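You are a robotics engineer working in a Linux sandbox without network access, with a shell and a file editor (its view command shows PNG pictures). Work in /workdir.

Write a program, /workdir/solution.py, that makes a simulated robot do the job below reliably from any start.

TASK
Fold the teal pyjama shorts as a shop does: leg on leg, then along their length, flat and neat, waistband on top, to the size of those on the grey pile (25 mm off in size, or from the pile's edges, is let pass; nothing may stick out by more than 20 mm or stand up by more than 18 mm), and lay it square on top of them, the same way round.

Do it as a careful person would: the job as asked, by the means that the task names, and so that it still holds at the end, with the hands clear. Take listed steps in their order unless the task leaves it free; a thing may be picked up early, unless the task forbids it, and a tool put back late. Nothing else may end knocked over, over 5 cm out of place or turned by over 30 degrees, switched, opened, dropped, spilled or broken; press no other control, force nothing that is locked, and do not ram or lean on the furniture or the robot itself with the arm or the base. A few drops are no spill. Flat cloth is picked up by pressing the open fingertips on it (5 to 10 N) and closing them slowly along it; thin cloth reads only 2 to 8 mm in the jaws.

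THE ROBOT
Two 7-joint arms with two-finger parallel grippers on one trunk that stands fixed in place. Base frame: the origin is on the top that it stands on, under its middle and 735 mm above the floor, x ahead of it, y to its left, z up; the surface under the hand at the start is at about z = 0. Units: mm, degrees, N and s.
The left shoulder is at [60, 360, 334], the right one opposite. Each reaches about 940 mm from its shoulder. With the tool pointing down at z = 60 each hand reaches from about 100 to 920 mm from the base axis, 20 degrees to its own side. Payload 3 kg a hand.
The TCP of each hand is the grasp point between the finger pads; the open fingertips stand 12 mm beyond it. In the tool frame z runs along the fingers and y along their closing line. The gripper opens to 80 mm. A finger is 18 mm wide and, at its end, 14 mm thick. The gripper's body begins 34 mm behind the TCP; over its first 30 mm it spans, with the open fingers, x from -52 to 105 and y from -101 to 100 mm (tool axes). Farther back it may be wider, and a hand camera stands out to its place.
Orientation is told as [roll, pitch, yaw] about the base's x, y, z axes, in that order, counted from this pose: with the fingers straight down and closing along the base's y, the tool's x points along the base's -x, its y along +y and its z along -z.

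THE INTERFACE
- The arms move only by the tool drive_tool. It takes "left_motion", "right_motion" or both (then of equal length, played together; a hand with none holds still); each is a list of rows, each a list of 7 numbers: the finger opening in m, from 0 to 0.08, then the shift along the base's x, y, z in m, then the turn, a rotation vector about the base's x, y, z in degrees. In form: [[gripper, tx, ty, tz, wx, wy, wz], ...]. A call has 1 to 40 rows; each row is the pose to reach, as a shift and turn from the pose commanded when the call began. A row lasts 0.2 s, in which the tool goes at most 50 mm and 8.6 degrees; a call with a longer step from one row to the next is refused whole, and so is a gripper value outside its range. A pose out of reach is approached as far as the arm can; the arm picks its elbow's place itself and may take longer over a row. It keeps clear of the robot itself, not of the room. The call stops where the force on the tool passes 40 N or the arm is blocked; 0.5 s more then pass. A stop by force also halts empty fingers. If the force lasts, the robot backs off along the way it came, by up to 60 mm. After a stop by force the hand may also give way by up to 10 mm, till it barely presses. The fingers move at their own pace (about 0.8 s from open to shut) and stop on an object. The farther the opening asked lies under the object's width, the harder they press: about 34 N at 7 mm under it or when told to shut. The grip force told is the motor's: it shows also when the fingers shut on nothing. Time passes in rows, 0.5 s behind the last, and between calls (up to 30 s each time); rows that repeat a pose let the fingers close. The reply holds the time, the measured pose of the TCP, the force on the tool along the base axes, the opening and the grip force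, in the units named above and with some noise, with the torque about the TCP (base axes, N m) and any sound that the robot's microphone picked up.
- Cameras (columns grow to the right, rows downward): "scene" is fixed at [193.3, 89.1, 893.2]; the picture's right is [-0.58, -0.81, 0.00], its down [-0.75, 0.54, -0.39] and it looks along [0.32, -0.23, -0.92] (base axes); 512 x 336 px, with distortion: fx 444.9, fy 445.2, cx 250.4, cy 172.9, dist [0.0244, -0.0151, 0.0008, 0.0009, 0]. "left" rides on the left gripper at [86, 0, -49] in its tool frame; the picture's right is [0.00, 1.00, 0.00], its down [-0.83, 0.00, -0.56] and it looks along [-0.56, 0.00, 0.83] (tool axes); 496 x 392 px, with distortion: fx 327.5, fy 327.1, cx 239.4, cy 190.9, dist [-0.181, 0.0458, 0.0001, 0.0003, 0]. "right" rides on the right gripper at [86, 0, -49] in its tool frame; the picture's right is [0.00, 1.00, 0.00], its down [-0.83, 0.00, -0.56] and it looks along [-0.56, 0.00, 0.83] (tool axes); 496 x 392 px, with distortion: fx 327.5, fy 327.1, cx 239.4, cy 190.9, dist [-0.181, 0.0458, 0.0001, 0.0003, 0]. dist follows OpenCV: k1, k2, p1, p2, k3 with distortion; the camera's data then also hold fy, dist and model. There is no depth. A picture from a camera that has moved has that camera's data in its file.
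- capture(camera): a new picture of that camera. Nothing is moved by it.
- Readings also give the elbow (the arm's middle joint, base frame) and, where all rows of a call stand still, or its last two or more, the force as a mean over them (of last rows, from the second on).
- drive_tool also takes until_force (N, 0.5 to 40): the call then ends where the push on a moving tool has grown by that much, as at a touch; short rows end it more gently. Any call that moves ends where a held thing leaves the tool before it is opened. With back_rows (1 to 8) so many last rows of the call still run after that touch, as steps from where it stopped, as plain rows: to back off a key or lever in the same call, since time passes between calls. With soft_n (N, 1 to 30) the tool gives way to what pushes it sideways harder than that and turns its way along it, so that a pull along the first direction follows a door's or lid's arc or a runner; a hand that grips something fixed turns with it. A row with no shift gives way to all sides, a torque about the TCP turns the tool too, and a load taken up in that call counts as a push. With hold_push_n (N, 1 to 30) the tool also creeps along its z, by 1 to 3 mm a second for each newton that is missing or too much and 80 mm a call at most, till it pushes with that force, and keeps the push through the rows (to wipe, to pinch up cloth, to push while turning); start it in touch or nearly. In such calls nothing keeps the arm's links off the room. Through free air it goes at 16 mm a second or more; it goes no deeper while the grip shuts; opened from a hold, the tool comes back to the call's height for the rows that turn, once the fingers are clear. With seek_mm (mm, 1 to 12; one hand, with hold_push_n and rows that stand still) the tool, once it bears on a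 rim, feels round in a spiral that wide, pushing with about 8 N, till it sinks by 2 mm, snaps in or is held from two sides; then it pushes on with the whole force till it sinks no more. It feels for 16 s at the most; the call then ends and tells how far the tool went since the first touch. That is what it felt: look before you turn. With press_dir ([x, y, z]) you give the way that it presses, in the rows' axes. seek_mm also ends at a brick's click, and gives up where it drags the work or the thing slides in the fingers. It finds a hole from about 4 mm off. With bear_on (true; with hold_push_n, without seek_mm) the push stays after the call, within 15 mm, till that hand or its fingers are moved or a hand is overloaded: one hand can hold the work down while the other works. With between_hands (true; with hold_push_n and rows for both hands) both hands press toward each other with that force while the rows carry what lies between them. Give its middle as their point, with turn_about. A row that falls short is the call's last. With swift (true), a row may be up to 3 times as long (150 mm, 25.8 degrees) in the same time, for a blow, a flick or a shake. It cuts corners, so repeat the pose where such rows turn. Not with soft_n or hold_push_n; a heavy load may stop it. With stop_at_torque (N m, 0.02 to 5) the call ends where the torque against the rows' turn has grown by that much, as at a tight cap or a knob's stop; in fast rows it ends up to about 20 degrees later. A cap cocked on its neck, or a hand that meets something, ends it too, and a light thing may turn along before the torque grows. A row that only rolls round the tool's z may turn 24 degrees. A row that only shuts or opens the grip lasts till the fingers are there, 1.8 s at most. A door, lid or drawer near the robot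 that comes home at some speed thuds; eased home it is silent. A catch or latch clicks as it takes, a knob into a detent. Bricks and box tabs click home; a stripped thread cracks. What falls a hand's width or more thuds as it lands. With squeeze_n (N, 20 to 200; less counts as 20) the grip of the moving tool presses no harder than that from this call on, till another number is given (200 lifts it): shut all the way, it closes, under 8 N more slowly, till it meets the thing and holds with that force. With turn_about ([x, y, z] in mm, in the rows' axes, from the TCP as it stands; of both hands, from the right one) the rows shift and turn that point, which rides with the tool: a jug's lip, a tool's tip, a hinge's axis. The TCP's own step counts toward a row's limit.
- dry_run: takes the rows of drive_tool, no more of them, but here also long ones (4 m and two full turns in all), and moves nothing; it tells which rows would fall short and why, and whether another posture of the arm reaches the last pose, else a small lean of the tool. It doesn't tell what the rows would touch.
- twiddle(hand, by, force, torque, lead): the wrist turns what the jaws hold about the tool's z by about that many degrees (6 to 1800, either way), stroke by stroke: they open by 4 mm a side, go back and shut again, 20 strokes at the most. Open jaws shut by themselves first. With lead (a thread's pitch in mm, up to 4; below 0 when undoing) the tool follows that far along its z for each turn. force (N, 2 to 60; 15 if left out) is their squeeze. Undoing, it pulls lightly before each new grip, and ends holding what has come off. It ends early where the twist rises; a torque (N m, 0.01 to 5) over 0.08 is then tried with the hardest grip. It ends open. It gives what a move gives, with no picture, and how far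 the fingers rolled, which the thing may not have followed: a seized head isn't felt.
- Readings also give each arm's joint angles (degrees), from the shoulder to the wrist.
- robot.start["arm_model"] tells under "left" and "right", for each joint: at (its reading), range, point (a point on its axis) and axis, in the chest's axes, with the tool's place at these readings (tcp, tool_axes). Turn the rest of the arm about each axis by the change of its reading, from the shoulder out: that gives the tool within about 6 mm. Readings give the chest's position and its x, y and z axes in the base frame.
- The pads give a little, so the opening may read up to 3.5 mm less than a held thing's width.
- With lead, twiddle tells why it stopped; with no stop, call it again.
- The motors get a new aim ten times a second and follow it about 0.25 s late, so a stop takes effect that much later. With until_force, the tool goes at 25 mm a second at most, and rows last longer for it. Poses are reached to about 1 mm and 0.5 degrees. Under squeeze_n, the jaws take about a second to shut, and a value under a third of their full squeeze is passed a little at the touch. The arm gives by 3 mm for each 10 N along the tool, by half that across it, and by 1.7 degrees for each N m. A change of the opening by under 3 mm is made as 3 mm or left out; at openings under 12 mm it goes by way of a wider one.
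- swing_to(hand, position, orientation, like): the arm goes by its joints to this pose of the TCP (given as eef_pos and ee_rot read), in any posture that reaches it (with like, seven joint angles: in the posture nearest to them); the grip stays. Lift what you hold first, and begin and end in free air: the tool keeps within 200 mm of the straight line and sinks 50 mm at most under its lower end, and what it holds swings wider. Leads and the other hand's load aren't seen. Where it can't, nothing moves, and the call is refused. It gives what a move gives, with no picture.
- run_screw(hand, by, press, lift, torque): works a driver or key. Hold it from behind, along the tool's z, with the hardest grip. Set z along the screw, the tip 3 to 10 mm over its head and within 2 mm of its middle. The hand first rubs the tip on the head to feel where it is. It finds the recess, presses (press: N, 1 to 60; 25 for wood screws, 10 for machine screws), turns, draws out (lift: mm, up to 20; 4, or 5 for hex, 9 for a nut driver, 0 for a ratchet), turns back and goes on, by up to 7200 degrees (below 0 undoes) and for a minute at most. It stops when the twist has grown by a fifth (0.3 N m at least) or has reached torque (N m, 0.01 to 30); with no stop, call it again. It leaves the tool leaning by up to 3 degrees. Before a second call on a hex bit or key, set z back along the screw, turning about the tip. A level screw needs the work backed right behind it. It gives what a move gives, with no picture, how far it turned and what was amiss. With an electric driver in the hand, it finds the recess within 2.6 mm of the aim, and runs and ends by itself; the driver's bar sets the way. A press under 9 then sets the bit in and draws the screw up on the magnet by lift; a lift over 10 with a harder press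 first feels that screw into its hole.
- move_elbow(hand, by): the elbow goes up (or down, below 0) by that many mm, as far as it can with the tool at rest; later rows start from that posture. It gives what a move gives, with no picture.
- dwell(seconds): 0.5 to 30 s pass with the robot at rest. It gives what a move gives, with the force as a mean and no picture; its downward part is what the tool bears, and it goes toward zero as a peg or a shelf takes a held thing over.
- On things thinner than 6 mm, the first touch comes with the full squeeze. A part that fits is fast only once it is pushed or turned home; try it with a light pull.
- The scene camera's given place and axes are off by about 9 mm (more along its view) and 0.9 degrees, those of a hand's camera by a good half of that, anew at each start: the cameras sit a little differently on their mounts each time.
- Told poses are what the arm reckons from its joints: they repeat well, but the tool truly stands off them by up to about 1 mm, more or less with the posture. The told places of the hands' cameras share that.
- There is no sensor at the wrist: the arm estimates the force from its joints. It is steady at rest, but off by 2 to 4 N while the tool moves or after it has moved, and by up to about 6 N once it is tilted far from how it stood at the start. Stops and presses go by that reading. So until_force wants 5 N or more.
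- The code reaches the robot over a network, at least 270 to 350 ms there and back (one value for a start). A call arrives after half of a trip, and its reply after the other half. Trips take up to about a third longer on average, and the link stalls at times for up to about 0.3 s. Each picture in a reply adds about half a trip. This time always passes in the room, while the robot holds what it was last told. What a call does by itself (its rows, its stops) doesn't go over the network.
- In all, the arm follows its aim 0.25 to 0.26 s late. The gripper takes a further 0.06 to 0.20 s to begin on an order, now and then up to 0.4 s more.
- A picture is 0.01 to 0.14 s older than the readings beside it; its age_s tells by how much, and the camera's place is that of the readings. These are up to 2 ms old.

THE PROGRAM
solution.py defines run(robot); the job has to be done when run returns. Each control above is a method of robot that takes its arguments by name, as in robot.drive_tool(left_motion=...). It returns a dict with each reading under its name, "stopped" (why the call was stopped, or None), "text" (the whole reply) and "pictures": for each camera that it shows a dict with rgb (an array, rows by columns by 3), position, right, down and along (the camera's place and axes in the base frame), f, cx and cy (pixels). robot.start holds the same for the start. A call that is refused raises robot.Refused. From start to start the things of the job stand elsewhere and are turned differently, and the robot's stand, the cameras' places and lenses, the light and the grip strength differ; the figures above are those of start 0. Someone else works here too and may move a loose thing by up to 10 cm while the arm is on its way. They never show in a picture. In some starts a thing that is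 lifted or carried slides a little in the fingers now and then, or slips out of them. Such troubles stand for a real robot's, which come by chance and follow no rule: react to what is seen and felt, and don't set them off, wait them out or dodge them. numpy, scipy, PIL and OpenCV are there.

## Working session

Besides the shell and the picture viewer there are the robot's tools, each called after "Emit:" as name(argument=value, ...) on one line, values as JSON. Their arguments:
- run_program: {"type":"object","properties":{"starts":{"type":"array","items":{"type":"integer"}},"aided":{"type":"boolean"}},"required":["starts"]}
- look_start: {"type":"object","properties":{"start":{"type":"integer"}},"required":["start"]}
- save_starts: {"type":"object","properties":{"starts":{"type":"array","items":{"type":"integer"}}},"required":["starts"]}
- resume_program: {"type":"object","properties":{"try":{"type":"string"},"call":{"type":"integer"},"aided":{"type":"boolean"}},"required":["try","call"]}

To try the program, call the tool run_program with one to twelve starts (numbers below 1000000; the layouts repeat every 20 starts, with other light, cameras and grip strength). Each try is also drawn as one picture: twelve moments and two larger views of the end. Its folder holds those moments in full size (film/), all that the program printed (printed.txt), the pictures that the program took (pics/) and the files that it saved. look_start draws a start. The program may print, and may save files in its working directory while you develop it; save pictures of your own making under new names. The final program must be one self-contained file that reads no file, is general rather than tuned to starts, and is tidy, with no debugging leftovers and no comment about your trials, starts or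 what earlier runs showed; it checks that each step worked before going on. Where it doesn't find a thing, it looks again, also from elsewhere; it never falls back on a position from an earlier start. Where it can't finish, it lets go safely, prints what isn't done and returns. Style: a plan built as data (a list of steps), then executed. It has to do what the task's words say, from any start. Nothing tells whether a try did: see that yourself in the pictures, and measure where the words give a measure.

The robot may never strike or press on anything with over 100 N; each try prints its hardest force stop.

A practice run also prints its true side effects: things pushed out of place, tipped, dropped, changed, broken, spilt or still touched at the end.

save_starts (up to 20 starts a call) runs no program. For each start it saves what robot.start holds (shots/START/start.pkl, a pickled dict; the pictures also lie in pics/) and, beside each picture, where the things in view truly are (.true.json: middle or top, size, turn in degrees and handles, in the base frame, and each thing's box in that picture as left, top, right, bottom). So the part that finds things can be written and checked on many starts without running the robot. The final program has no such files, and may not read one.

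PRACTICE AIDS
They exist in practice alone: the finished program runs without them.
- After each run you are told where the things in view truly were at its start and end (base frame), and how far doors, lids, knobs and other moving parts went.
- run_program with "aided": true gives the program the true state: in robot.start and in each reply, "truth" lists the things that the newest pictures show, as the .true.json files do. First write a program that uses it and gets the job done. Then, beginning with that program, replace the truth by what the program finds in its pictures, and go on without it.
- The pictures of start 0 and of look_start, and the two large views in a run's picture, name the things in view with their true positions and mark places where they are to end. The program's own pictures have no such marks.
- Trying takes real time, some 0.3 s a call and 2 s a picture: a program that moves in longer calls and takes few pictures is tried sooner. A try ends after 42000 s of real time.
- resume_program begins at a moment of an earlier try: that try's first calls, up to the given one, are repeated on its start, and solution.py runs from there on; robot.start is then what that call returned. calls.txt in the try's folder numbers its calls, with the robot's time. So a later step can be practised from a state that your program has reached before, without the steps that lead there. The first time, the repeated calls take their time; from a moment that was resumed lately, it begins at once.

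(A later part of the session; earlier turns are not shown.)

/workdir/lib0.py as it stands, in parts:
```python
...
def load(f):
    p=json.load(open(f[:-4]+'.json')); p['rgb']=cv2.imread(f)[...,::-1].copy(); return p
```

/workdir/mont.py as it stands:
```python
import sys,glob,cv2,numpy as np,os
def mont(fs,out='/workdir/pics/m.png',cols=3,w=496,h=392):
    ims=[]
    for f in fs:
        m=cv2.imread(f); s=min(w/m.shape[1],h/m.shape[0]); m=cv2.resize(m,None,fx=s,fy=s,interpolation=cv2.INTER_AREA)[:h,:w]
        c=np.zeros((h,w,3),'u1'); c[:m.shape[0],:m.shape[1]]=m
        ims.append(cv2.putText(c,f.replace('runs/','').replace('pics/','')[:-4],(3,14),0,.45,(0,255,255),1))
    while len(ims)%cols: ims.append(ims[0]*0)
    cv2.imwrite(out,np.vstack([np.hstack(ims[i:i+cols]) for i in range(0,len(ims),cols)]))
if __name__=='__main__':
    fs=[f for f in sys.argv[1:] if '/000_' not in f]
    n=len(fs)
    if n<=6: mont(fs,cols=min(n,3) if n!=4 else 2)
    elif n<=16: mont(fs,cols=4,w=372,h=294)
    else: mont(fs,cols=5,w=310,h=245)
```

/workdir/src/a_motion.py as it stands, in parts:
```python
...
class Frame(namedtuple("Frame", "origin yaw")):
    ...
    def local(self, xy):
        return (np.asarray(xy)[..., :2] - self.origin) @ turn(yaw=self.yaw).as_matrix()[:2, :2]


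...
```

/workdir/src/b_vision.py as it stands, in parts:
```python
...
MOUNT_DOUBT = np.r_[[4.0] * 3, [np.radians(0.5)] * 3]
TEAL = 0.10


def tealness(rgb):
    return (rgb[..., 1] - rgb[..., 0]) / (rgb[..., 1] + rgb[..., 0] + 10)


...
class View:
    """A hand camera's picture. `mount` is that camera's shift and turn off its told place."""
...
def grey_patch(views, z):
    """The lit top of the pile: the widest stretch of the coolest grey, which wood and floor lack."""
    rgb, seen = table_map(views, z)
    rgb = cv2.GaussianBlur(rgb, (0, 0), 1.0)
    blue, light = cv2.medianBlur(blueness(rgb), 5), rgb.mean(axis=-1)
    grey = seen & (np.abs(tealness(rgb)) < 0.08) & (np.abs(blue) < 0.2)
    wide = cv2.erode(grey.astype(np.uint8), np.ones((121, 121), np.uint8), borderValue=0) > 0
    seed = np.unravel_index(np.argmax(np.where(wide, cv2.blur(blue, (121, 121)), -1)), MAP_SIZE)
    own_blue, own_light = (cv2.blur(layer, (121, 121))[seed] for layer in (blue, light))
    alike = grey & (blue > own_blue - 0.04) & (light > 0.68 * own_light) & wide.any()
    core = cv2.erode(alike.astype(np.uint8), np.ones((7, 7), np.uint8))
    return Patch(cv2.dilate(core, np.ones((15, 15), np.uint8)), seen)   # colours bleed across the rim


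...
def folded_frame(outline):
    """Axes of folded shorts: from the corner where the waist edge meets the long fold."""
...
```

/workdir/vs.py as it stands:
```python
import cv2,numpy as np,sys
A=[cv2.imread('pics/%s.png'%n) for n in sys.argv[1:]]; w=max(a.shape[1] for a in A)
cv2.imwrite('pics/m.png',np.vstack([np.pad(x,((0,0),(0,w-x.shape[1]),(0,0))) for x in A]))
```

```bash
cd /workdir && sed -n '128,215p' src/c_job.py; cat outs.sh; cat top.py; cat crop.py; cat seq.py; ls runs | tail -5; ls runs/040* | head -30
```

```text
        if not self.just_seen and max(map(self.drift, poses)) > 15:
            raise Moved("the shorts keep being moved")
        self.just_seen = False

    def find_again(self):
        self.rise(200)
        self.shorts = follow(self.shorts, self.seen, self.see_shorts())
        self.just_seen = True

    # ------------------------------------------------------------ handling

    def rise(self, z):
        poses = {h: self.arms.pose(h) for h in HANDS}
        self.arms.play({h: [shifted(p, max(0, z - p.tip[2]) * UP)] for h, p in poses.items()})

    def holds(self, *hands):
        return all(self.arms.grip[h] == 0 and self.arms.width(h) > HELD for h in hands)

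    def let_go(self):
        """Set down whatever is held and take the hands clear."""
        poses = {h: self.arms.pose(h) for h in HANDS if self.holds(h)}
        if poses:
            low = {h: resting(p, min(lowest(p), self.pile_z + 30)) for h, p in poses.items()}
            self.arms.play({h: [p] for h, p in low.items()})
            self.arms.play({h: [self.arms.pose(h)._replace(grip=30)] for h in poses})
        self.rise(200)

    def scoop(self, **bites):
        """Pinch edges from the hover, a little deeper after each miss."""
        arms = self.arms
        for _ in range(TRIES):
            arms.move(pace=25, **{h: b._replace(rise=b.rise + 2).pose(0, self.board_z + 3) for h, b in bites.items()})
            floors = {h: arms.feel(h, 12) for h in bites}
            shuts = np.linspace(0, 1, int(min(b.depth + b.gap for b in bites.values()) / 3.4) + 1)
            paths = {h: [b.pose(shut, floors[h] + 0.4) for shut in shuts] for h, b in bites.items()}
            if arms.play(paths):
                arms.move(pace=4, **{h: p[-1] for h, p in paths.items()})
            bites = {h: b._replace(depth=b.depth + 4) for h, b in bites.items() if not self.holds(h)}
            if not bites:
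                return
            arms.move(**{h: [shifted(arms.pose(h), 5 * UP)._replace(grip=25), b.pose(0, self.board_z + 40)]
                         for h, b in bites.items()})
        raise Failed("the fingers don't get hold of the edge")

    def nip(self, pose, push):
        """Press the left fingertips on the cloth and gather it between them. Gives the cloth's height."""
        arms = self.arms
        arms.move(pace=25, left=resting(pose, self.board_z + 9))
        felt = arms.feel("left", 20)
        pose = arms.pose("left")
        grips = np.r_[[pose.grip] * 3, np.arange(pose.grip, 0, -3.5), 0]
        arms.play({"left": [pose._replace(grip=g) for g in grips]}, hold_push_n=push, press_dir=[0, 0, -1])
        arms.finish_closing("left")
        return felt

    def ridge_pose(self, inset, grip):
        """Fingers before and behind the fold line, `inset` inside the left leg's side seam."""
        place = self.shorts.point(self.fold_line, edge_at(self.spread, self.fold_line, 1) - inset)
        return Pose(place, turn(yaw=self.shorts.yaw - 90), grip)

    def seam_bite(self, u, yaw, rise):
        """A pinch at the right leg's side seam, with the hand unturned or turned half round."""
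        return Bite(self.shorts.at(u, edge_at(self.spread, u, -1), yaw), 1 if yaw else -1, 28, 7, rise)

    def hem_bite(self):
        return self.seam_bite(self.length - 45, 0, 2.0)

    def waist_bite(self):
        """The pinch nearest to the waistband's right end that the left hand reaches."""
        for u, yaw in product(range(25, 100, 10), (0, -180)):
            bite = self.seam_bite(u, yaw, 3.6)
            way_down = [shifted(bite.pose(0, self.board_z + z), self.shorts.way(-8, 0)) for z in (110, 0)]
            if self.arms.reaches(left=way_down):
                return bite
        raise Failed("the left hand doesn't reach the waistband's right end")

    def arc(self, hand, edge, roll, pitch):
        """A hand's way with its corner, in stretches: up, over the middle line, open, out from under it, away."""
        frame, start = self.shorts, self.arms.pose(hand)
        place = frame.point(frame.local(edge.origin)[0], -frame.local(start.tip)[1]) + frame.way(*CORNER_SHIFT[hand])
        end = resting(Pose(place, turn(roll) * turn(0, pitch, edge.yaw), 0), self.board_z + 10)
        rise = 0.44 * np.linalg.norm(end.tip - start.tip)
        over = [shifted(blend(start, end, (1 - np.cos(a)) / 2), rise * np.sin(a) * UP)
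                for a in np.linspace(0, np.pi, 29)[1:]]
        loose = resting(end._replace(grip=16), self.board_z + 10)
        wiped = shifted(loose, frame.way(0, 30, -2))
        release = ((end, loose), (loose, wiped), (wiped, shifted(wiped, 50 * UP)))
        return [over[:2], over[2:9], over[9:]] + [[blend(a, b, t) for t in (0.25, 0.5, 0.75, 1)] for a, b in release]
cd /workdir; date; p=$(ls -d runs/* | tail -1 | cut -d_ -f1); for d in $(ls -dv ${p}_*); do echo "${d#*start} $(cat $d/out.txt)"; done
if [ -n "$1" ]; then for d in $(ls -dv ${p}_*); do ls $d/pics/*$1.png | tail -${2:-1} | head -${3:-1}; done | xargs python3 mont.py; fi
# usage: top.py step idx [half] -> rectified views of the last batch
import sys,glob,os,pickle,json
exec(open('src/a_motion.py').read()+open('src/b_vision.py').read())
def load(f):
    d=json.load(open(f[:-4]+'.json')); d=d.get('camera',d) if isinstance(d.get('camera'),dict) else d
    d['rgb']=cv2.imread(f)[...,::-1]; return d
p=os.environ.get('B') or sorted(glob.glob('runs/*'))[-1].split('/')[1].split('_')[0]
ims=[]; half=sys.argv[1].startswith(('check_half','smooth','raise','align')); sc=float(os.environ.get('Z',0.72 if half else 0.95))
for d in sorted(glob.glob(f'runs/{p}_*'),key=lambda d:int(d.split('start')[1])):
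    n=d.split('start')[1]
    if os.environ.get('S') and n not in os.environ['S'].split(','): continue
    caps=[l.split()[1] for l in open(d+'/log.txt') if ' cap ' in l]
    pics=[f for f in sorted(glob.glob(d+'/pics/*.png')) if '/000_' not in f][-len(caps):]
    c=[f for f,s in zip(pics,caps) if s.startswith(sys.argv[1]) and 'left' in f]
    if not c: continue
    J=pickle.load(open(max(glob.glob(d+'/state*.pkl'),key=lambda f:int(f.split('state')[1][:-4])),'rb'))['job']
    F=Frame(*J['shorts' if half else 'pile'][1:]); v=View(load(c[int(sys.argv[2])]),J['mounts']['left'])
    u1,v1,z=(510,345,14) if half else (315,350,44)
    U,V=np.meshgrid(np.arange(u1,-38,-1/sc),np.arange(v1,-38,-1/sc),indexing='ij')
    xy=F.origin+U[...,None]*F.way(1,0)[:2]+V[...,None]*F.way(0,1)[:2]
    m=cv2.remap(cv2.imread(c[int(sys.argv[2])]),v.project(xy,z).astype('f4'),None,cv2.INTER_CUBIC)
    m=np.clip(m*1.45,0,255).astype('u1')
    if not half: cv2.rectangle(m,(int((v1-314)*sc),int((u1-277)*sc)),(int((v1+3)*sc),int((u1+1)*sc)),(0,0,255),1)
    ims.append(cv2.putText(m,n,(4,16),0,.55,(0,255,255),2))
cols=min(len(ims),1500//ims[0].shape[1])
cols=-(-len(ims)//-(-len(ims)//cols))
while len(ims)%cols: ims.append(ims[0]*0)
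cv2.imwrite('pics/m.png',np.vstack([np.hstack(ims[i:i+cols]) for i in range(0,len(ims),cols)]))
# usage: crop.py "batch_start,..." "step:idx,..." y0 y1 x0 x1 cols
import sys,glob,cv2,numpy as np
y0,y1,x0,x1,cols=map(int,sys.argv[3:8]); ims=[]
ds=[d for r in sys.argv[1].split(',') for d in sorted(glob.glob('runs/'+(r.replace('_','_start') if '_' in r else r+'_*')),key=lambda d:int(d.split('start')[1]))]
for d in ds:
    caps=[l.split()[1] for l in open(d+'/log.txt') if ' cap ' in l]
    pics=[f for f in sorted(glob.glob(d+'/pics/*.png')) if '/000_' not in f][-len(caps):]
    for st,i in [x.split(':') for x in sys.argv[2].split(',')]:
        c=[f for f,n in zip(pics,caps) if n.startswith(st)]
        try: m=(255*(cv2.imread(c[int(i)])[y0:y1,x0:x1]/255.)**0.7).astype('u1')
        except IndexError: m=np.zeros((y1-y0,x1-x0,3),'u1')
        ims.append(cv2.putText(m,d[5:].replace('start','')+' '+st,(3,12),0,.42,(0,0,255),1))
while len(ims)%cols: ims.append(ims[0]*0)
m=np.vstack([np.hstack(ims[i:i+cols]) for i in range(0,len(ims),cols)]); s=min(1,1500/m.shape[1])
cv2.imwrite('pics/m.png',cv2.resize(m,None,fx=s,fy=s,interpolation=cv2.INTER_AREA))
# usage: seq.py run "l:y0,y1,x0,x1" "r:y0,y1,x0,x1" cols [first]
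import sys,glob,cv2,numpy as np
d=glob.glob('runs/'+sys.argv[1]+'*')[0]; B={a[0]:list(map(int,a[2:].split(','))) for a in sys.argv[2:4]}; cols=int(sys.argv[4]); w=1500//cols; ims=[]
for f in sorted(glob.glob(d+'/pics/*.png'))[int(sys.argv[5]) if len(sys.argv)>5 else 1:]:
    y0,y1,x0,x1=B[f.split('_')[-1][0]]; m=(255*(cv2.imread(f)[y0:y1,x0:x1][::-1,::-1]/255.)**.65).astype('u1')
    h=ims[0].shape[0] if ims else w*(y1-y0)//(x1-x0)
    ims.append(cv2.putText(cv2.resize(m,(w,h),interpolation=cv2.INTER_CUBIC),f.split('/')[-1][:5],(3,14),0,.5,(0,0,255),1))
while len(ims)%cols: ims.append(ims[0]*0)
cv2.imwrite('pics/m.png',np.vstack([np.hstack(ims[i:i+cols]) for i in range(0,len(ims),cols)]))
040_start48
040_start50
040_start53
040_start56
040_start58
runs/040_start40:
calls.txt
film
film.png
log.txt
out.txt
pics
printed.txt
solution.py
state0.pkl
state1.pkl
state10.pkl
state11.pkl
state12.pkl
state13.pkl
state14.pkl
state15.pkl
state2.pkl
state3.pkl
state4.pkl
state5.pkl
state6.pkl
state7.pkl
state8.pkl
state9.pkl

runs/040_start41:
calls.txt
film
film.png
```

View /workdir/start0/pics/000_scene.png

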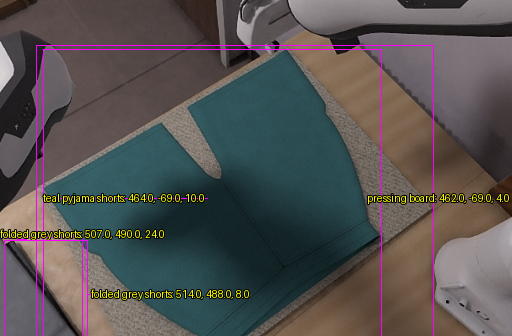

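```bash
cd /workdir && bash outs.sh; python3 top.py check_half 0; cp pics/m.png pics/m1.png; python3 top.py check_square -1;  python3 vs.py m1 m; cat runs/040_start48/log.txt | cut -c1-170 | grep -v dry | sed -n '20,75p'
```

```text
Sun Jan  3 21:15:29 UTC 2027
40  nip 4.8 sc 8.8 2.8 half 72 449,338 443,327 4,201 -13,187 a0.49
  sc 8.4 nip 6.0 nip 8.6 take 93 8.0 4.0 D24 peak 56 u236/56 box -11,7 295,322 c 142,315 87,314 -13,190 4,209 n -0,14 EXC check_square 182 Failed("the shorts don't match the pile's edges") [908, 823, 817]
41  nip 4.0 sc 8.2 2.2 half 79 443,356 445,327 7,203 -9,194 a0.50
  sc 5.0 nip 7.4 take 95 6.7 3.7 D0 peak 52 u260/56 box 1,-0 281,330 c 96,334 71,306 -2,184 3,197 n 15,6
43  nip 3.1 sc 8.5 2.4 half 72 446,348 442,327 6,204 -11,197 a0.49
  sc 8.8 nip 10.5 take 88 7.5 7.8 D32 peak 51 u223/53 box 0,-3 282,327 c 107,333 88,319 7,180 1,203 n 15,7
44  nip 3.9 sc 8.7 2.2 half 73 445,346 445,321 6,202 -9,189 a0.49
  sc 9.6 nip 6.8 nip 6.4 nip 4.2 take 99 4.1 9.1 D8 peak 70 u263/65 peak 71 u262/65 peak 68 u39/65 EXC check_flat 227 Failed('part of the shorts still stands up') [908, 823, 810]
46   STOP 26 raise_ridge 26 (left hand): the force on the tool nip 2.5 sc 8.4 2.1 half 73 457,326 458,323 7,202 -10,184 a0.49
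  hv10 sc 7.8 nip 6.9 take 89 6.1 4.2 D32 peak 71 u260/67 peak 73 u258/66 peak 71 u258/65 EXC check_flat 220 Failed('part of the shorts still stands up') [908, 823, 810]
48  nip 4.2 sc 9.0 2.4 half 74 455,329 444,326 5,201 -12,182 a0.48
  hv9 sc 5.4 nip 7.8 take 90 7.5 3.9 D0 peak 49 u263/55 box 1,3 285,318 c 100,309 80,307 -0,196 3,192 n 11,-1
50  nip 2.5 sc 8.4 3.4 half 72 461,305 474,318 19,206 -9,168 a0.49
  sc 3.8 nip 10.3 take 88 8.2 3.8 D56 EXC check_laid 110 Failed("the shorts haven't come down folded on the pile") [908, 823, 785]
53  nip 4.0 sc 8.7 6.5 half 74 453,313 441,328 5,203 -11,177 a0.48
  sc 4.4 nip 8.7 take 90 7.8 4.0 D0 peak 52 u140/53 box 4,1 296,308 c 105,306 79,310 3,202 10,183 n 14,3
56  nip 4.8 EXC fold_legs 50 Failed("the left hand doesn't reach the waistband's right end") [908, 823, 682, 571]
58  nip 3.9 sc 8.8 2.3 half 73 444,359 441,326 7,203 -10,199 a0.50
  sc 7.3 nip 6.5 take 89 6.0 3.9 D0 peak 60 u254/61 peak 61 u253/62 peak 61 u251/62 box 4,5 285,327 c 99,331 71,310 4,181 5,208 n 18,14
24 raise_ridge drive_tool t 38.6  | l 457 166 29.0 r 0 -0 -91 f -1 1 0 w 73.8 e 264 | r 618 -413 91.5 r 2 -0 -1 f 0 -1 -0 w 35.1 e -361
25 raise_ridge drive_tool t 41.4 stopped in row 10 (left hand): the force on the tool changed by as much as was asked; the  | l 457 166 22.1 r 0 -0 -91 f -2 -0 3 w 73.8 e
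26 raise_ridge drive_tool t 57.7  | l 458 165 21.9 r 0 0 -91 f -2 0 8 w 4.2 e 261 | r 618 -413 91.6 r 3 0 -1 f 0 -1 -0 w 35.1 e -361
27 raise_ridge drive_tool t 59.6  | l 458 166 30.5 r 0 0 -91 f -0 -1 1 w 3.6 e 265 | r 618 -413 91.6 r 2 0 -1 f 0 -1 -0 w 35.1 e -361
28 raise_ridge drive_tool t 61.0  | l 457 166 36.6 r 0 -0 -91 f 1 -0 -1 w 24.0 e 269 | r 618 -413 91.5 r 3 0 -1 f 0 -1 -0 w 35.1 e -361
29 raise_ridge drive_tool t 62.5  | l 458 164 106.9 r 0 0 -91 f 0 1 1 w 24.0 e 299 | r 618 -413 91.5 r 3 0 -1 f 0 -1 -0 w 35.1 e -361
31 fold_legs drive_tool t 65.8  | l 331 -164 272.7 r 0 0 -92 f 1 1 2 w 80.1 e 242 | r 618 -413 91.5 r 3 -0 -1 f 0 -1 -0 w 35.1 e -362
34 fold_legs drive_tool t 69.9  | l 331 -164 272.2 r -4 0 179 f -0 -0 0 w 80.1 e 235 | r 618 -413 91.5 r 3 0 -1 f 1 -1 -1 w 35.1 e -361
36 fold_legs drive_tool t 74.0  | l 213 -289 91.1 r -4 0 179 f 0 1 1 w 35.1 e 135 | r 618 -414 91.5 r 3 0 -1 f 1 -1 -1 w 35.1 e -362
38 fold_legs drive_tool t 75.4  | l 213 -289 91.1 r -4 0 179 f 0 2 1 w 35.1 e 135 | r 619 -413 90.2 r 3 0 -1 f 1 -2 0 w 35.1 e -361
39 fold_legs cap left 662,-428,13 645,215,17 202,100,11 188,-294,20 top 37.0
40 fold_legs cap right 662,-428,13 645,215,17 202,100,11 188,-294,20 top 37.0
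41 fold_legs drive_tool t 77.9  | l 213 -288 25.0 r -6 -0 179 f 1 2 1 w 35.1 e 114 | r 618 -413 24.2 r 4 0 -1 f 0 -2 -0 w 35.1 e -370
42 fold_legs drive_tool t 80.2 stopped in row 7 (left hand): the force on the tool changed by as much as was asked; the c | l 213 -289 23.0 r -6 -0 179 f 1 1 1 w 35.1 e 1
43 fold_legs drive_tool t 82.4 stopped in row 7 (right hand): the force on the tool changed by as much as was asked; the  | l 213 -289 23.1 r -6 -0 179 f 1 1 0 w 35.1 e 1
44 fold_legs drive_tool t 86.0  | l 214 -275 22.6 r -9 0 179 f 2 -1 3 w 9.0 e 117 | r 619 -400 21.9 r 5 0 -1 f -0 -4 1 w 2.4 e -366
46 fold_legs drive_tool t 87.7  | l 214 -269 53.0 r -8 0 179 f 1 -0 -0 w 9.0 e 129 | r 618 -391 75.1 r 5 -0 -1 f 0 -1 -1 w 2.4 e -362
47 fold_legs drive_tool t 90.0  | l 213 -200 144.1 r 0 0 179 f 1 1 -2 w 9.0 e 220 | r 619 -270 231.6 r 6 -7 -2 f 0 -0 -1 w 2.4 e -340
48 fold_legs drive_tool t 95.3  | l 211 50 35.4 r 30 0 179 f 2 2 2 w 9.0 e 490 | r 619 153 36.1 r 12 -32 -8 f -0 0 2 w 2.4 e -122
49 fold_legs drive_tool t 97.0  | l 210 51 37.6 r 30 1 179 f 0 1 -0 w 15.9 e 491 | r 619 155 33.6 r 12 -31 -7 f 1 1 1 w 15.6 e -122
50 fold_legs drive_tool t 98.6  | l 212 80 37.0 r 30 0 179 f 0 0 -0 w 15.9 e 510 | r 620 183 33.7 r 12 -31 -7 f 0 -2 -2 w 15.9 e -117
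51 fold_legs drive_tool t 100.2  | l 211 81 86.7 r 30 1 179 f 1 1 -3 w 15.9 e 503 | r 619 184 83.1 r 12 -31 -8 f 2 -0 -1 w 15.9 e -126
52 fold_legs drive_tool t 103.8  | l 211 80 86.5 r 30 1 179 f 1 1 -3 w 15.9 e 503 | r 567 -258 341.7 r 0 -0 0 f 2 -0 -0 w 79.8 e -351
53 fold_legs drive_tool t 105.3  | l 239 4 160.7 r 30 1 179 f -3 0 -2 w 15.9 e 432 | r 567 -258 341.5 r 0 0 0 f 2 -1 -0 w 79.8 e -350
55 smooth_seam swing_to t 109.4  | l 456 177 192.3 r 0 -0 -91 f -1 2 -0 w 15.9 e 338 | r 567 -258 341.6 r 0 0 0 f 2 -1 -0 w 79.8 e -350
56 smooth_seam drive_tool t 111.0  | l 458 178 192.1 r -0 0 -91 f -2 2 0 w 79.8 e 338 | r 567 -258 341.6 r 0 0 0 f 2 -1 -0 w 79.8 e -350
58 smooth_seam drive_tool t 114.5  | l 457 178 192.1 r -0 0 -91 f -1 2 1 w 79.8 e 338 | r 452 -39 140.6 r 0 -12 89 f 0 -0 -0 w 39.9 e -284
59 smooth_seam drive_tool t 116.5  | l 457 178 192.1 r -0 0 -91 f -1 2 1 w 79.8 e 338 | r 452 -39 35.5 r 0 -12 89 f 2 -0 0 w 39.9 e -251
60 smooth_seam drive_tool t 120.1 stopped in row 14 (right hand): the force on the tool changed by as much as was asked; the | l 457 178 192.1 r -0 0 -91 f -2 2 1 w 79.8 
61 smooth_seam drive_tool t 124.7  | l 457 207 88.9 r -0 -0 -91 f 0 1 -0 w 79.8 e 327 | r 453 -39 26.0 r 0 -12 89 f 1 0 3 w 39.9 e -249
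62 smooth_seam drive_tool t 126.3  | l 457 207 88.5 r -0 -0 -91 f 0 0 -1 w 79.8 e 327 | r 452 -38 139.9 r 0 -12 89 f 1 1 -0 w 39.9 e -286
64 smooth_seam drive_tool t 128.3  | l 457 207 88.5 r -0 -0 -91 f 0 0 -1 w 79.8 e 327 | r 628 -43 140.3 r -0 -12 89 f 1 1 0 w 39.9 e -270
65 smooth_seam drive_tool t 130.3  | l 457 207 88.5 r -0 -0 -91 f 0 0 -1 w 79.8 e 327 | r 626 -42 36.1 r 0 -12 89 f 2 -0 1 w 39.9 e -255
66 smooth_seam drive_tool t 133.0 stopped in row 9 (right hand): the force on the tool changed by as much as was asked; the  | l 457 207 88.5 r -0 -0 -91 f 0 0 -1 w 79.8 
67 smooth_seam drive_tool t 137.8  | l 633 233 89.4 r -0 -0 -91 f 0 2 0 w 79.8 e 344 | r 626 -42 33.5 r -0 -12 89 f 2 0 -2 w 39.9 e -255
68 smooth_seam drive_tool t 139.2  | l 633 233 88.7 r -0 -0 -91 f -0 1 0 w 79.8 e 344 | r 627 -43 140.5 r 0 -12 89 f 2 -1 -3 w 39.9 e -274
70 check_half drive_tool t 142.3  | l 633 233 88.8 r -0 -0 -91 f -1 1 1 w 79.8 e 344 | r 450 -313 400.2 r -0 24 65 f 2 -1 -2 w 79.8 e -368
71 check_half cap right 654,218,33 643,216,8 202,100,10 184,82,18 top 36.0
73 check_half drive_tool t 146.3  | l 435 6 480.5 r 0 24 -90 f -2 0 2 w 79.8 e 287 | r 450 -312 400.3 r -0 24 65 f 2 -1 -2 w 79.8 e -368
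74 check_half cap left 654,218,33 643,216,8 202,100,10 184,82,18 top 36.0
76 find_pile drive_tool t 150.9  | l 520 388 480.3 r -0 24 -90 f 0 1 0 w 79.8 e 359 | r 450 -312 400.2 r -0 24 65 f 2 -0 -2 w 79.8 e -368
77 find_pile cap left 654,218,33 643,216,8 202,100,10 184,82,18 top 36.0
79 take_fold_line drive_tool t 155.9  | l 457 162 88.7 r 0 0 -91 f -1 1 0 w 61.8 e 307 | r 450 -312 400.2 r -0 24 65 f 2 -0 -1 w 79.8 e -368
81 take_fold_line drive_tool t 158.9  | l 457 161 88.7 r 0 0 -92 f -2 1 0 w 61.8 e 307 | r 430 -80 93.4 r 6 0 -2 f 2 0 -0 w 45.9 e -282
82 take_fold_line cap left 654,218,33 643,216,8 202,100,10 184,82,18 top 36.0
83 take_fold_line cap right 654,218,33 643,216,8 202,100,10 184,82,18 top 36.0
84 take_fold_line drive_tool t 161.5  | l 457 162 88.7 r 0 0 -92 f -2 1 0 w 61.8 e 307 | r 430 -79 25.7 r 8 0 -1 f 0 1 0 w 45.9 e -262
85 take_fold_line drive_tool t 163.1 stopped in row 4 (right hand): the force on the tool changed by as much as was asked; the  | l 457 162 88.7 r 0 0 -92 f -2 1 0 w 61.8
86 take_fold_line drive_tool t 167.1  | l 457 161 88.7 r 0 0 -92 f -2 1 0 w 61.8 e 307 | r 431 -61 26.3 r 15 -0 -1 f 1 -3 7 w 5.4 e -286
87 take_fold_line drive_tool t 169.1  | l 456 160 28.2 r 0 0 -92 f -1 1 0 w 58.8 e 288 | r 431 -61 26.2 r 15 -0 -1 f 1 -2 7 w 5.4 e -286
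88 take_fold_line drive_tool t 171.5 stopped in row 8 (left hand): the force on the tool changed by as much as was asked; the c | l 457 160 24.6 r 0 0 -91 f -1 2 3 w 58.5
89 take_fold_line drive_tool t 186.6  | l 458 160 24.0 r 0 -0 -91 f 2 -0 8 w 7.8 e 287 | r 432 -60 28.3 r 15 -0 -1 f 0 -0 4 w 4.8 e -286
90 take_fold_line drive_tool t 188.2  | l 435 163 68.6 r -0 -0 -91 f 2 -2 -2 w 7.5 e 304 | r 431 -59 79.7 r 8 -0 -1 f 1 1 -2 w 3.9 e -276
91 lift drive_tool t 192.3  | l 436 183 309.8 r 0 0 -92 f 0 -0 -1 w 7.5 e 357 | r 431 -44 317.3 r 35 -5 -1 f 2 0 -3 w 3.9 e -355
94 lay drive_tool t 199.0  | l 360 560 309.3 r -0 0 -92 f -0 0 -1 w 7.5 e 376 | r 348 333 315.3 r 38 -25 -2 f 2 0 -1 w 3.9 e -165
95 lay dwell t 200.9  | l 360 560 309.3 r -0 0 -92 f -0 0 -1 w 7.5 e 376 | r 348 333 315.5 r 38 -25 -2 f 2 0 -1 w 3.9 e -165
```

View /workdir/pics/m.png

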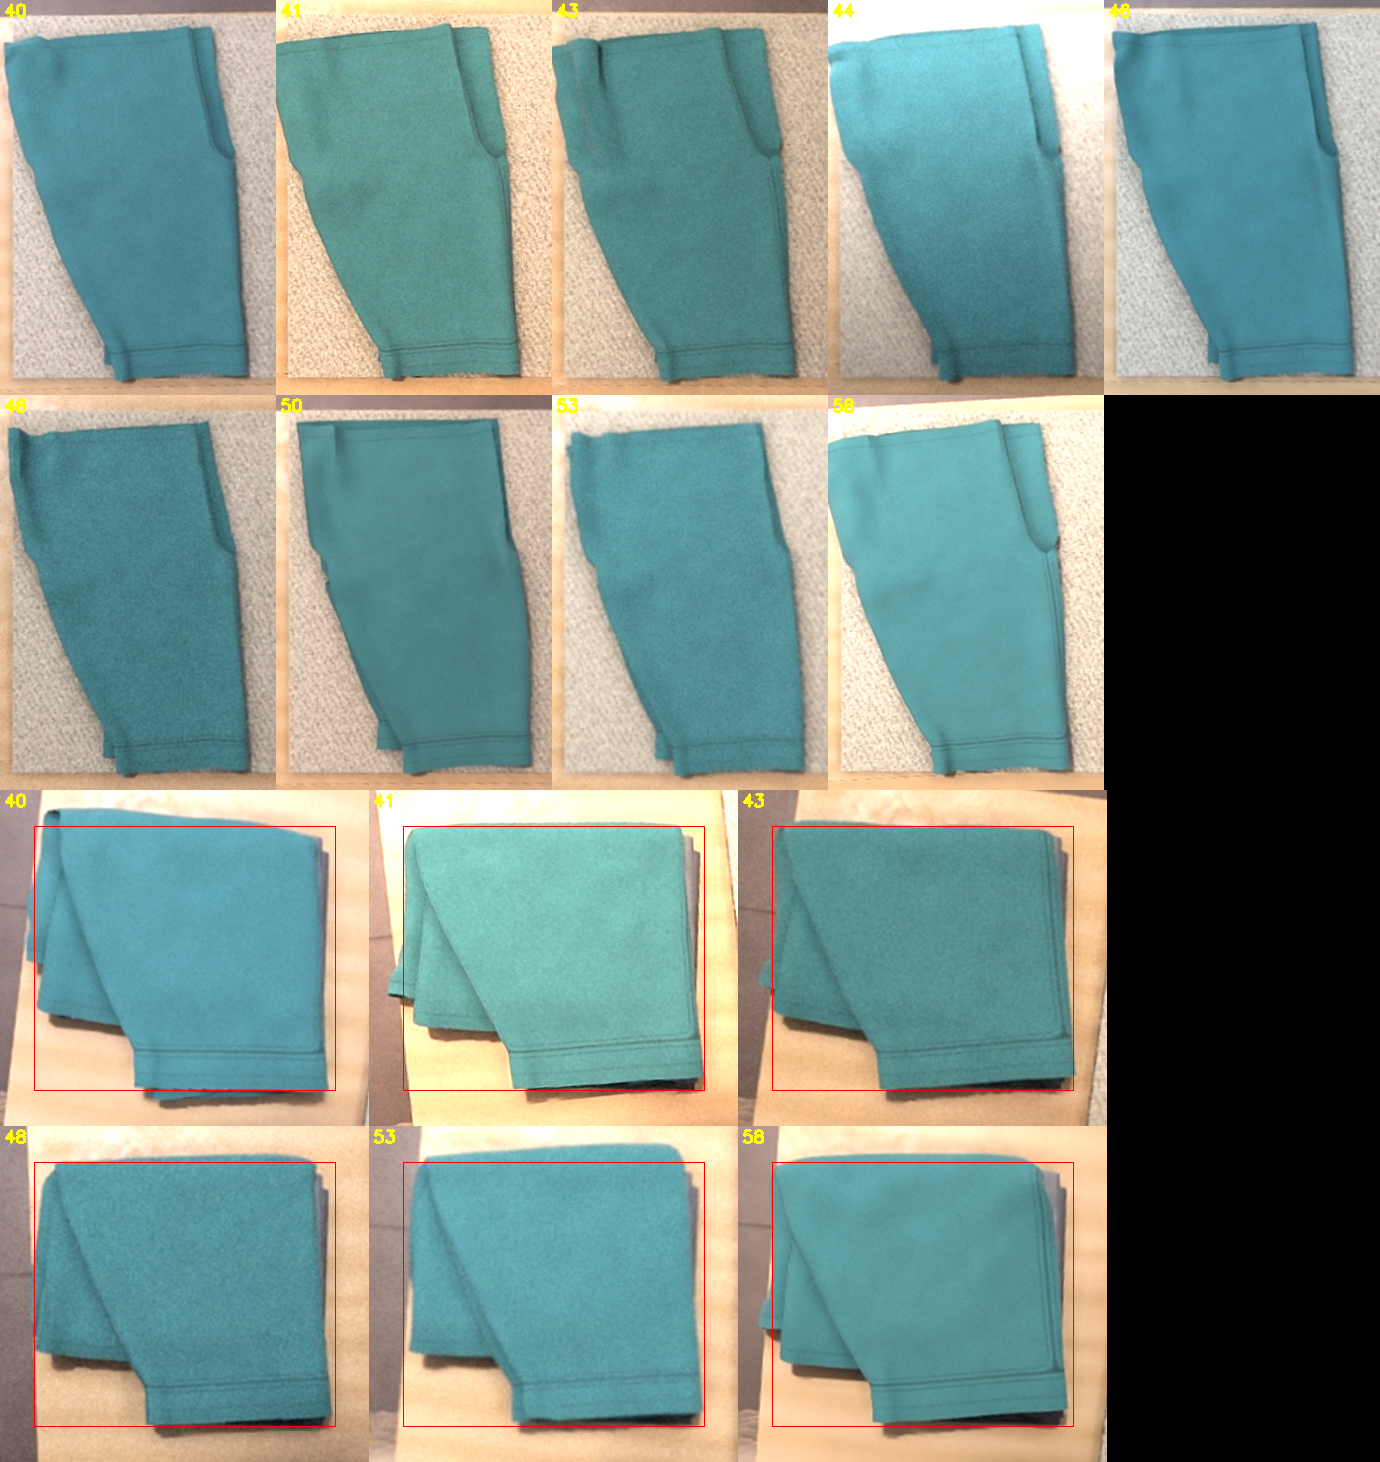

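```bash
cd /workdir && grep -n "def raise_ridge" -A22 src/c_job_old.py | head -60; grep -n "def nip" -A16 src/c_job_old.py; grep -n "def fold_legs" -A12 src/c_job_old.py; grep -n "def hover" -A14 src/c_job_old.py; for s in 40 44 50 46; do grep -E "raise_ridge drive|take_fold_line drive" runs/040_start$s/log.txt | sed -E 's/stopped in row ([0-9]+)[^|]*/S\1 /; s/\| r .*//; s/_fold_line drive_tool//; s/_ridge drive_tool//' | awk -v s=$s 'NR>4{print s,$0}' | cut -c1-80 | grep -vE "w (6[0-2]|5[89]|24|7[34])\.[0-9] "; done
```

```text
147:    def raise_ridge(self):
148-        arms, frame, u = self.arms, self.shorts, K['ur']
149-        self.ridge = frame._replace(origin=frame.point(u, edge_at(self.spread, frame, u, 1))[:2])
150-        arms.move(left=Pose(frame.point(u, 220, 260), turn(yaw=frame.yaw - 90), OPEN),
151-                  right=Pose(frame.point(self.length - 80, -280, 330), turn(yaw=60), OPEN))
152-        self.nip(frame._replace(origin=self.ridge.point(0, -K["pi"])[:2]), K["po"], K["pc"])
153-        pose = arms.pose("left")
154-        print(" w", arms.width("left"), end="", file=OUT)
155-        arms.move(pace=12, left=[shifted(pose, max(K["pl"], 6) * UP), shifted(pose, (6 + K["pl"] / 6) * UP)])
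156-        arms.move(pace=8, left=shifted(arms.pose("left"), 4 * UP)._replace(grip=24))
157-        arms.move(pace=25, left=shifted(arms.pose("left"), 70 * UP))
158-        self.robot.capture(camera="left")
159-
160-    def grasp(self, bites, floor, least):
161-        arms = self.arms
162-        for attempt in range(3):
163-            self.scoop(bites, floor)
164-            bites = {h: b._replace(depth=b.depth + 4) for h, b in bites.items() if arms.width(h) < least[h]}
165-            if not bites:
166-                return
167-            print(" RETRY", {h: arms.width(h) for h in bites}, file=OUT)
168-            arms.move(**{h: shifted(arms.pose(h), 5 * UP)._replace(grip=25) for h in bites})
169-        raise Failed("no cloth")
130:    def nip(self, place, wide, narrow=0):
131-        arms = self.arms
132-        pose = Pose(place.point(0, 0), turn(-K["nr"], 0, place.yaw) * turn(yaw=-90), wide)
133-        arms.move(left=resting(pose, 80))
134-        if hasattr(self, "half"):
135-            self.robot.capture(camera="left")
136-        self.gather(pose)
137-
138-    def gather(self, pose, narrow=0):
139-        arms, wide = self.arms, pose.grip
140-        arms.move(pace=25, left=resting(pose, 15))
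141-        print(" nip %.1f" % arms.feel("left", 14), end="", file=OUT)
142-        pose = arms.pose("left")
143-        grips = np.r_[[wide] * 3, np.arange(wide, narrow, -3.5), narrow]
144-        if arms.play({"left": [pose._replace(grip=g) for g in grips]}, hold_push_n=K["nf"], press_dir=[0, 0, -1]):
145-            arms.move(pace=4, left=arms.pose("left")._replace(grip=narrow))
146-
78:    def fold_legs(self):
79-        arms = self.arms
80-        for roll, pitch in product((-30, -20, -10, 0), (-32, -20)):
81-            paths = {"left": self.arc("left", roll, 0), "right": self.arc("right", 10, pitch)}
82-            if arms.reaches(**paths):
83-                break
84-        self.rolls = roll, pitch
85-        for a, b in ((0, 2), (2, 28), (28, 32), (32, 36), (36, 40)):
86-            arms.play({h: p[a:b] for h, p in paths.items()})
87-
88-    def smooth_edge(self):
89-        arms, frame = self.arms, self.shorts
90-        arms.move(right=Pose(frame.point(380, -150, 330), turn(), OPEN))
40 26 raise t 56.9  | l 490 202 21.7 r -0 0 -91 f 1 -1 7 w 4.8 e 277 
40 27 raise t 58.7  | l 489 203 29.1 r -0 0 -91 f 2 -2 -0 w 4.0 e 280 
40 87 take t 183.4  | l 490 198 23.9 r 0 -0 -91 f 0 -0 8 w 6.0 e 305 
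40 88 take t 185.0  | l 468 201 70.6 r -0 0 -91 f 1 -2 -1 w 5.0 e 317 
40 92 take t 206.6  | l 489 198 25.0 r -0 -0 -92 f -3 -2 8 w 8.6 e 308 
40 93 take t 208.2  | l 468 202 69.3 r 0 0 -91 f 1 -1 -2 w 8.0 e 318 
44 26 raise t 57.4  | l 510 239 21.7 r 0 0 -91 f -2 -0 8 w 3.9 e 296 
44 27 raise t 60.0  | l 509 239 29.9 r -0 0 -91 f -2 -1 -0 w 3.3 e 298 
44 28 raise t 61.5  | l 510 239 37.1 r 0 -0 -91 f -0 -0 -1 w 23.8 e 300 
44 29 raise t 63.0  | l 510 239 106.3 r 0 0 -92 f 1 -1 -3 w 23.8 e 318 
44 88 take t 179.6  | l 510 235 25.7 r 0 0 -91 f -1 -2 8 w 6.8 e 313 
44 89 take t 181.8  | l 429 240 68.6 r -0 0 -91 f 0 -2 -1 w 5.1 e 325 
44 93 take t 195.2  | l 509 233 31.1 r 0 0 -91 f -2 -1 8 w 6.4 e 315 
44 94 take t 197.3  | l 430 239 68.2 r 0 0 -91 f -0 -2 -3 w 4.5 e 326 
44 98 take t 219.0  | l 509 235 29.9 r -0 -0 -91 f -4 -2 8 w 4.2 e 319 
44 99 take t 221.1  | l 430 239 68.7 r 0 -0 -91 f 1 -2 -1 w 4.1 e 327 
50 26 raise t 59.6  | l 489 221 22.0 r 0 -0 -90 f -2 -1 8 w 2.5 e 289 
50 27 raise t 61.5  | l 488 222 31.1 r 0 0 -90 f -2 -1 1 w 2.5 e 292 
50 87 take t 177.1  | l 491 218 24.2 r 0 -0 -90 f 3 -3 8 w 10.3 e 312 
50 88 take t 178.8  | l 466 221 68.5 r -0 0 -90 f 1 -1 -2 w 8.2 e 323 
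46 26 raise t 58.4 S26 | l 479 250 23.5 r 0 0 -90 f 1 1 1 w 2.5 e 299 
46 27 raise t 60.3  | l 480 251 32.3 r 0 0 -90 f -2 0 0 w 2.5 e 302 
46 28 raise t 61.7  | l 479 250 38.4 r 0 0 -90 f -0 2 -2 w 23.5 e 303 
46 29 raise t 63.2  | l 480 250 108.1 r 0 0 -90 f -1 2 -0 w 23.5 e 325 
46 88 take t 182.8  | l 481 247 24.1 r 0 -0 -90 f -0 -0 8 w 6.9 e 316 
46 89 take t 184.9  | l 459 250 68.8 r 0 0 -90 f 1 2 -2 w 6.1 e 326 
```

```bash
cd /workdir && python3 crop.py 040 "take:0" 60 300 90 400 5; nproc; free -g | head -2
```

```text
2
               total        used        free      shared  buff/cache   available
Mem:               3           0           3           0           0           3
```

View /workdir/pics/m.png

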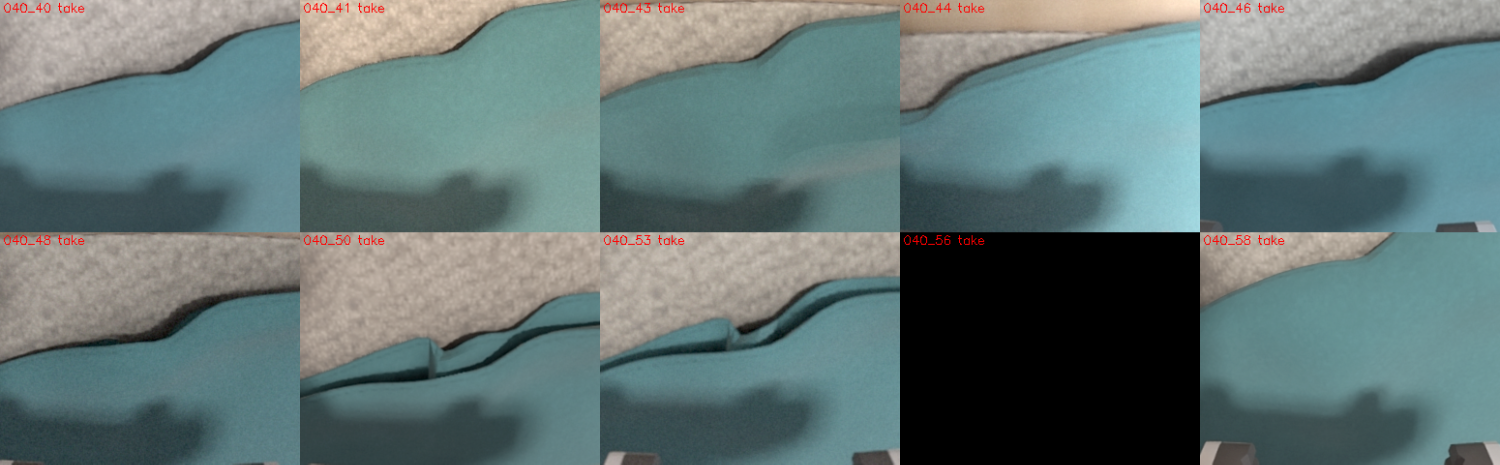

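```bash
cd /workdir && python3 - <<'E'
import pickle,glob
for d in sorted(glob.glob('runs/040_*')):
    o=[]
    for k in (1,7):
        try: J=pickle.load(open(d+'/state%d.pkl'%k,'rb'))['job']; o.append((J['size'].round(),J['pile'][1].round(),round(J['pile'][2],1)))
        except Exception as e: pass
    print(d[-2:],*o)
E
python3 crop.py 040_44,040_40 "find_pile:0,find_pile:-1" 0 392 0 496 4
```

```text
40 (array([277., 313.]), array([389., 315.]), np.float64(6.4)) (array([277., 312.]), array([389., 315.]), np.float64(6.4))
41 (array([278., 313.]), array([327., 298.]), np.float64(-6.4)) (array([277., 310.]), array([327., 300.]), np.float64(-6.3))
43 (array([277., 312.]), array([352., 328.]), np.float64(8.1)) (array([276., 312.]), array([352., 329.]), np.float64(8.0))
44 (array([334., 337.]), array([376., 337.]), np.float64(-1.7)) (array([275., 311.]), array([375., 337.]), np.float64(-1.8))
46 (array([277., 312.]), array([353., 367.]), np.float64(-1.6)) (array([276., 312.]), array([354., 368.]), np.float64(-1.6))
48 (array([276., 310.]), array([375., 299.]), np.float64(-2.3)) (array([275., 310.]), array([376., 297.]), np.float64(-2.1))
50 (array([277., 313.]), array([397., 321.]), np.float64(10.1)) (array([276., 311.]), array([397., 322.]), np.float64(10.2))
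53 (array([277., 311.]), array([333., 289.]), np.float64(4.6)) (array([277., 311.]), array([334., 287.]), np.float64(4.9))
56 (array([276., 312.]), array([304., 255.]), np.float64(-5.5))
58 (array([276., 310.]), array([321., 328.]), np.float64(3.8)) (array([276., 310.]), array([322., 327.]), np.float64(4.0))
```

View /workdir/pics/m.png

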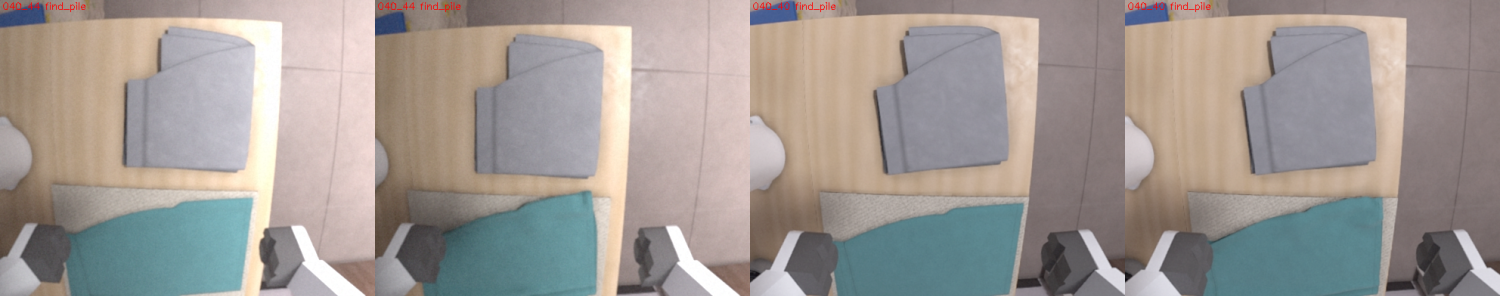

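```bash
cd /workdir && python3 - <<'E'
import re
s=open('src/b_vision.py').read()
s=s.replace("alike = grey & (blue > own_blue - 0.04) & (light > 0.68 * own_light) & wide.any()",
"alike = grey & (blue > own_blue - 0.04) & (light > 0.68 * own_light) & (light < 1.3 * own_light) & wide.any()")
s=s.replace("grey = seen & (np.abs(tealness(rgb)) < 0.08) & (np.abs(blue) < 0.2)","grey = seen & (np.abs(tealness(rgb)) < 0.08) & (np.abs(blue) < 0.2) & (rgb[..., 0] < GLARE)")
s=s.replace("TEAL = 0.10\n","TEAL = 0.10\nGLARE = 243                             # brighter than this, wood loses its colour\n")
open('src/b_vision.py','w').write(s)
E
cat > pt.py <<'E'
import sys,glob,os,pickle,json
exec(open('src/a_motion.py').read()+open('src/b_vision.py').read())
def load(f,g):
    d=json.load(open(f[:-4]+'.json')); d=d.get('camera',d) if isinstance(d.get('camera'),dict) else d
    d['rgb']=np.clip(cv2.imread(f)[...,::-1]*g,0,255); return d
R={}
for d in sorted(glob.glob('runs/'+sys.argv[1]+'*')):
    if not os.path.exists(d+'/state1.pkl') or not glob.glob(d+'/pics/*.png'): continue
    caps=[l.split()[1] for l in open(d+'/log.txt') if ' cap ' in l]
    pics=[f for f in sorted(glob.glob(d+'/pics/*.png')) if '/000_' not in f][-len(caps):]
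    J=pickle.load(open(d+'/state1.pkl','rb'))['job']
    for f in [f for f,s in zip(pics,caps) if s=='find_pile'][:1]:
        for g in eval(sys.argv[2]):
            v=View(load(f,g),J['mounts']['left']); p=grey_patch([v],29)
            sz=folded_frame(p.outline).local(p.outline).max(0) if p.found else np.zeros(2)
            R.setdefault(g,[]).append(sz)
            if np.abs(sz-[276,311.5]).max()>3.5: print(d,g,sz.round(),'max red',v.rgb[...,0].max().round())
for g in R: print(g,len(R[g]),np.median(R[g],0).round(1))
E
python3 pt.py 0 "(0.7,1,1.2)"
```

```text
runs/040_start56 0.7 [276. 292.] max red 158.0
runs/040_start56 1 [276. 292.] max red 225.0
runs/040_start56 1.2 [276. 292.] max red 255.0
0.7 10 [276.2 311.2]
1 10 [276.1 311.2]
1.2 10 [276.1 311.2]
```

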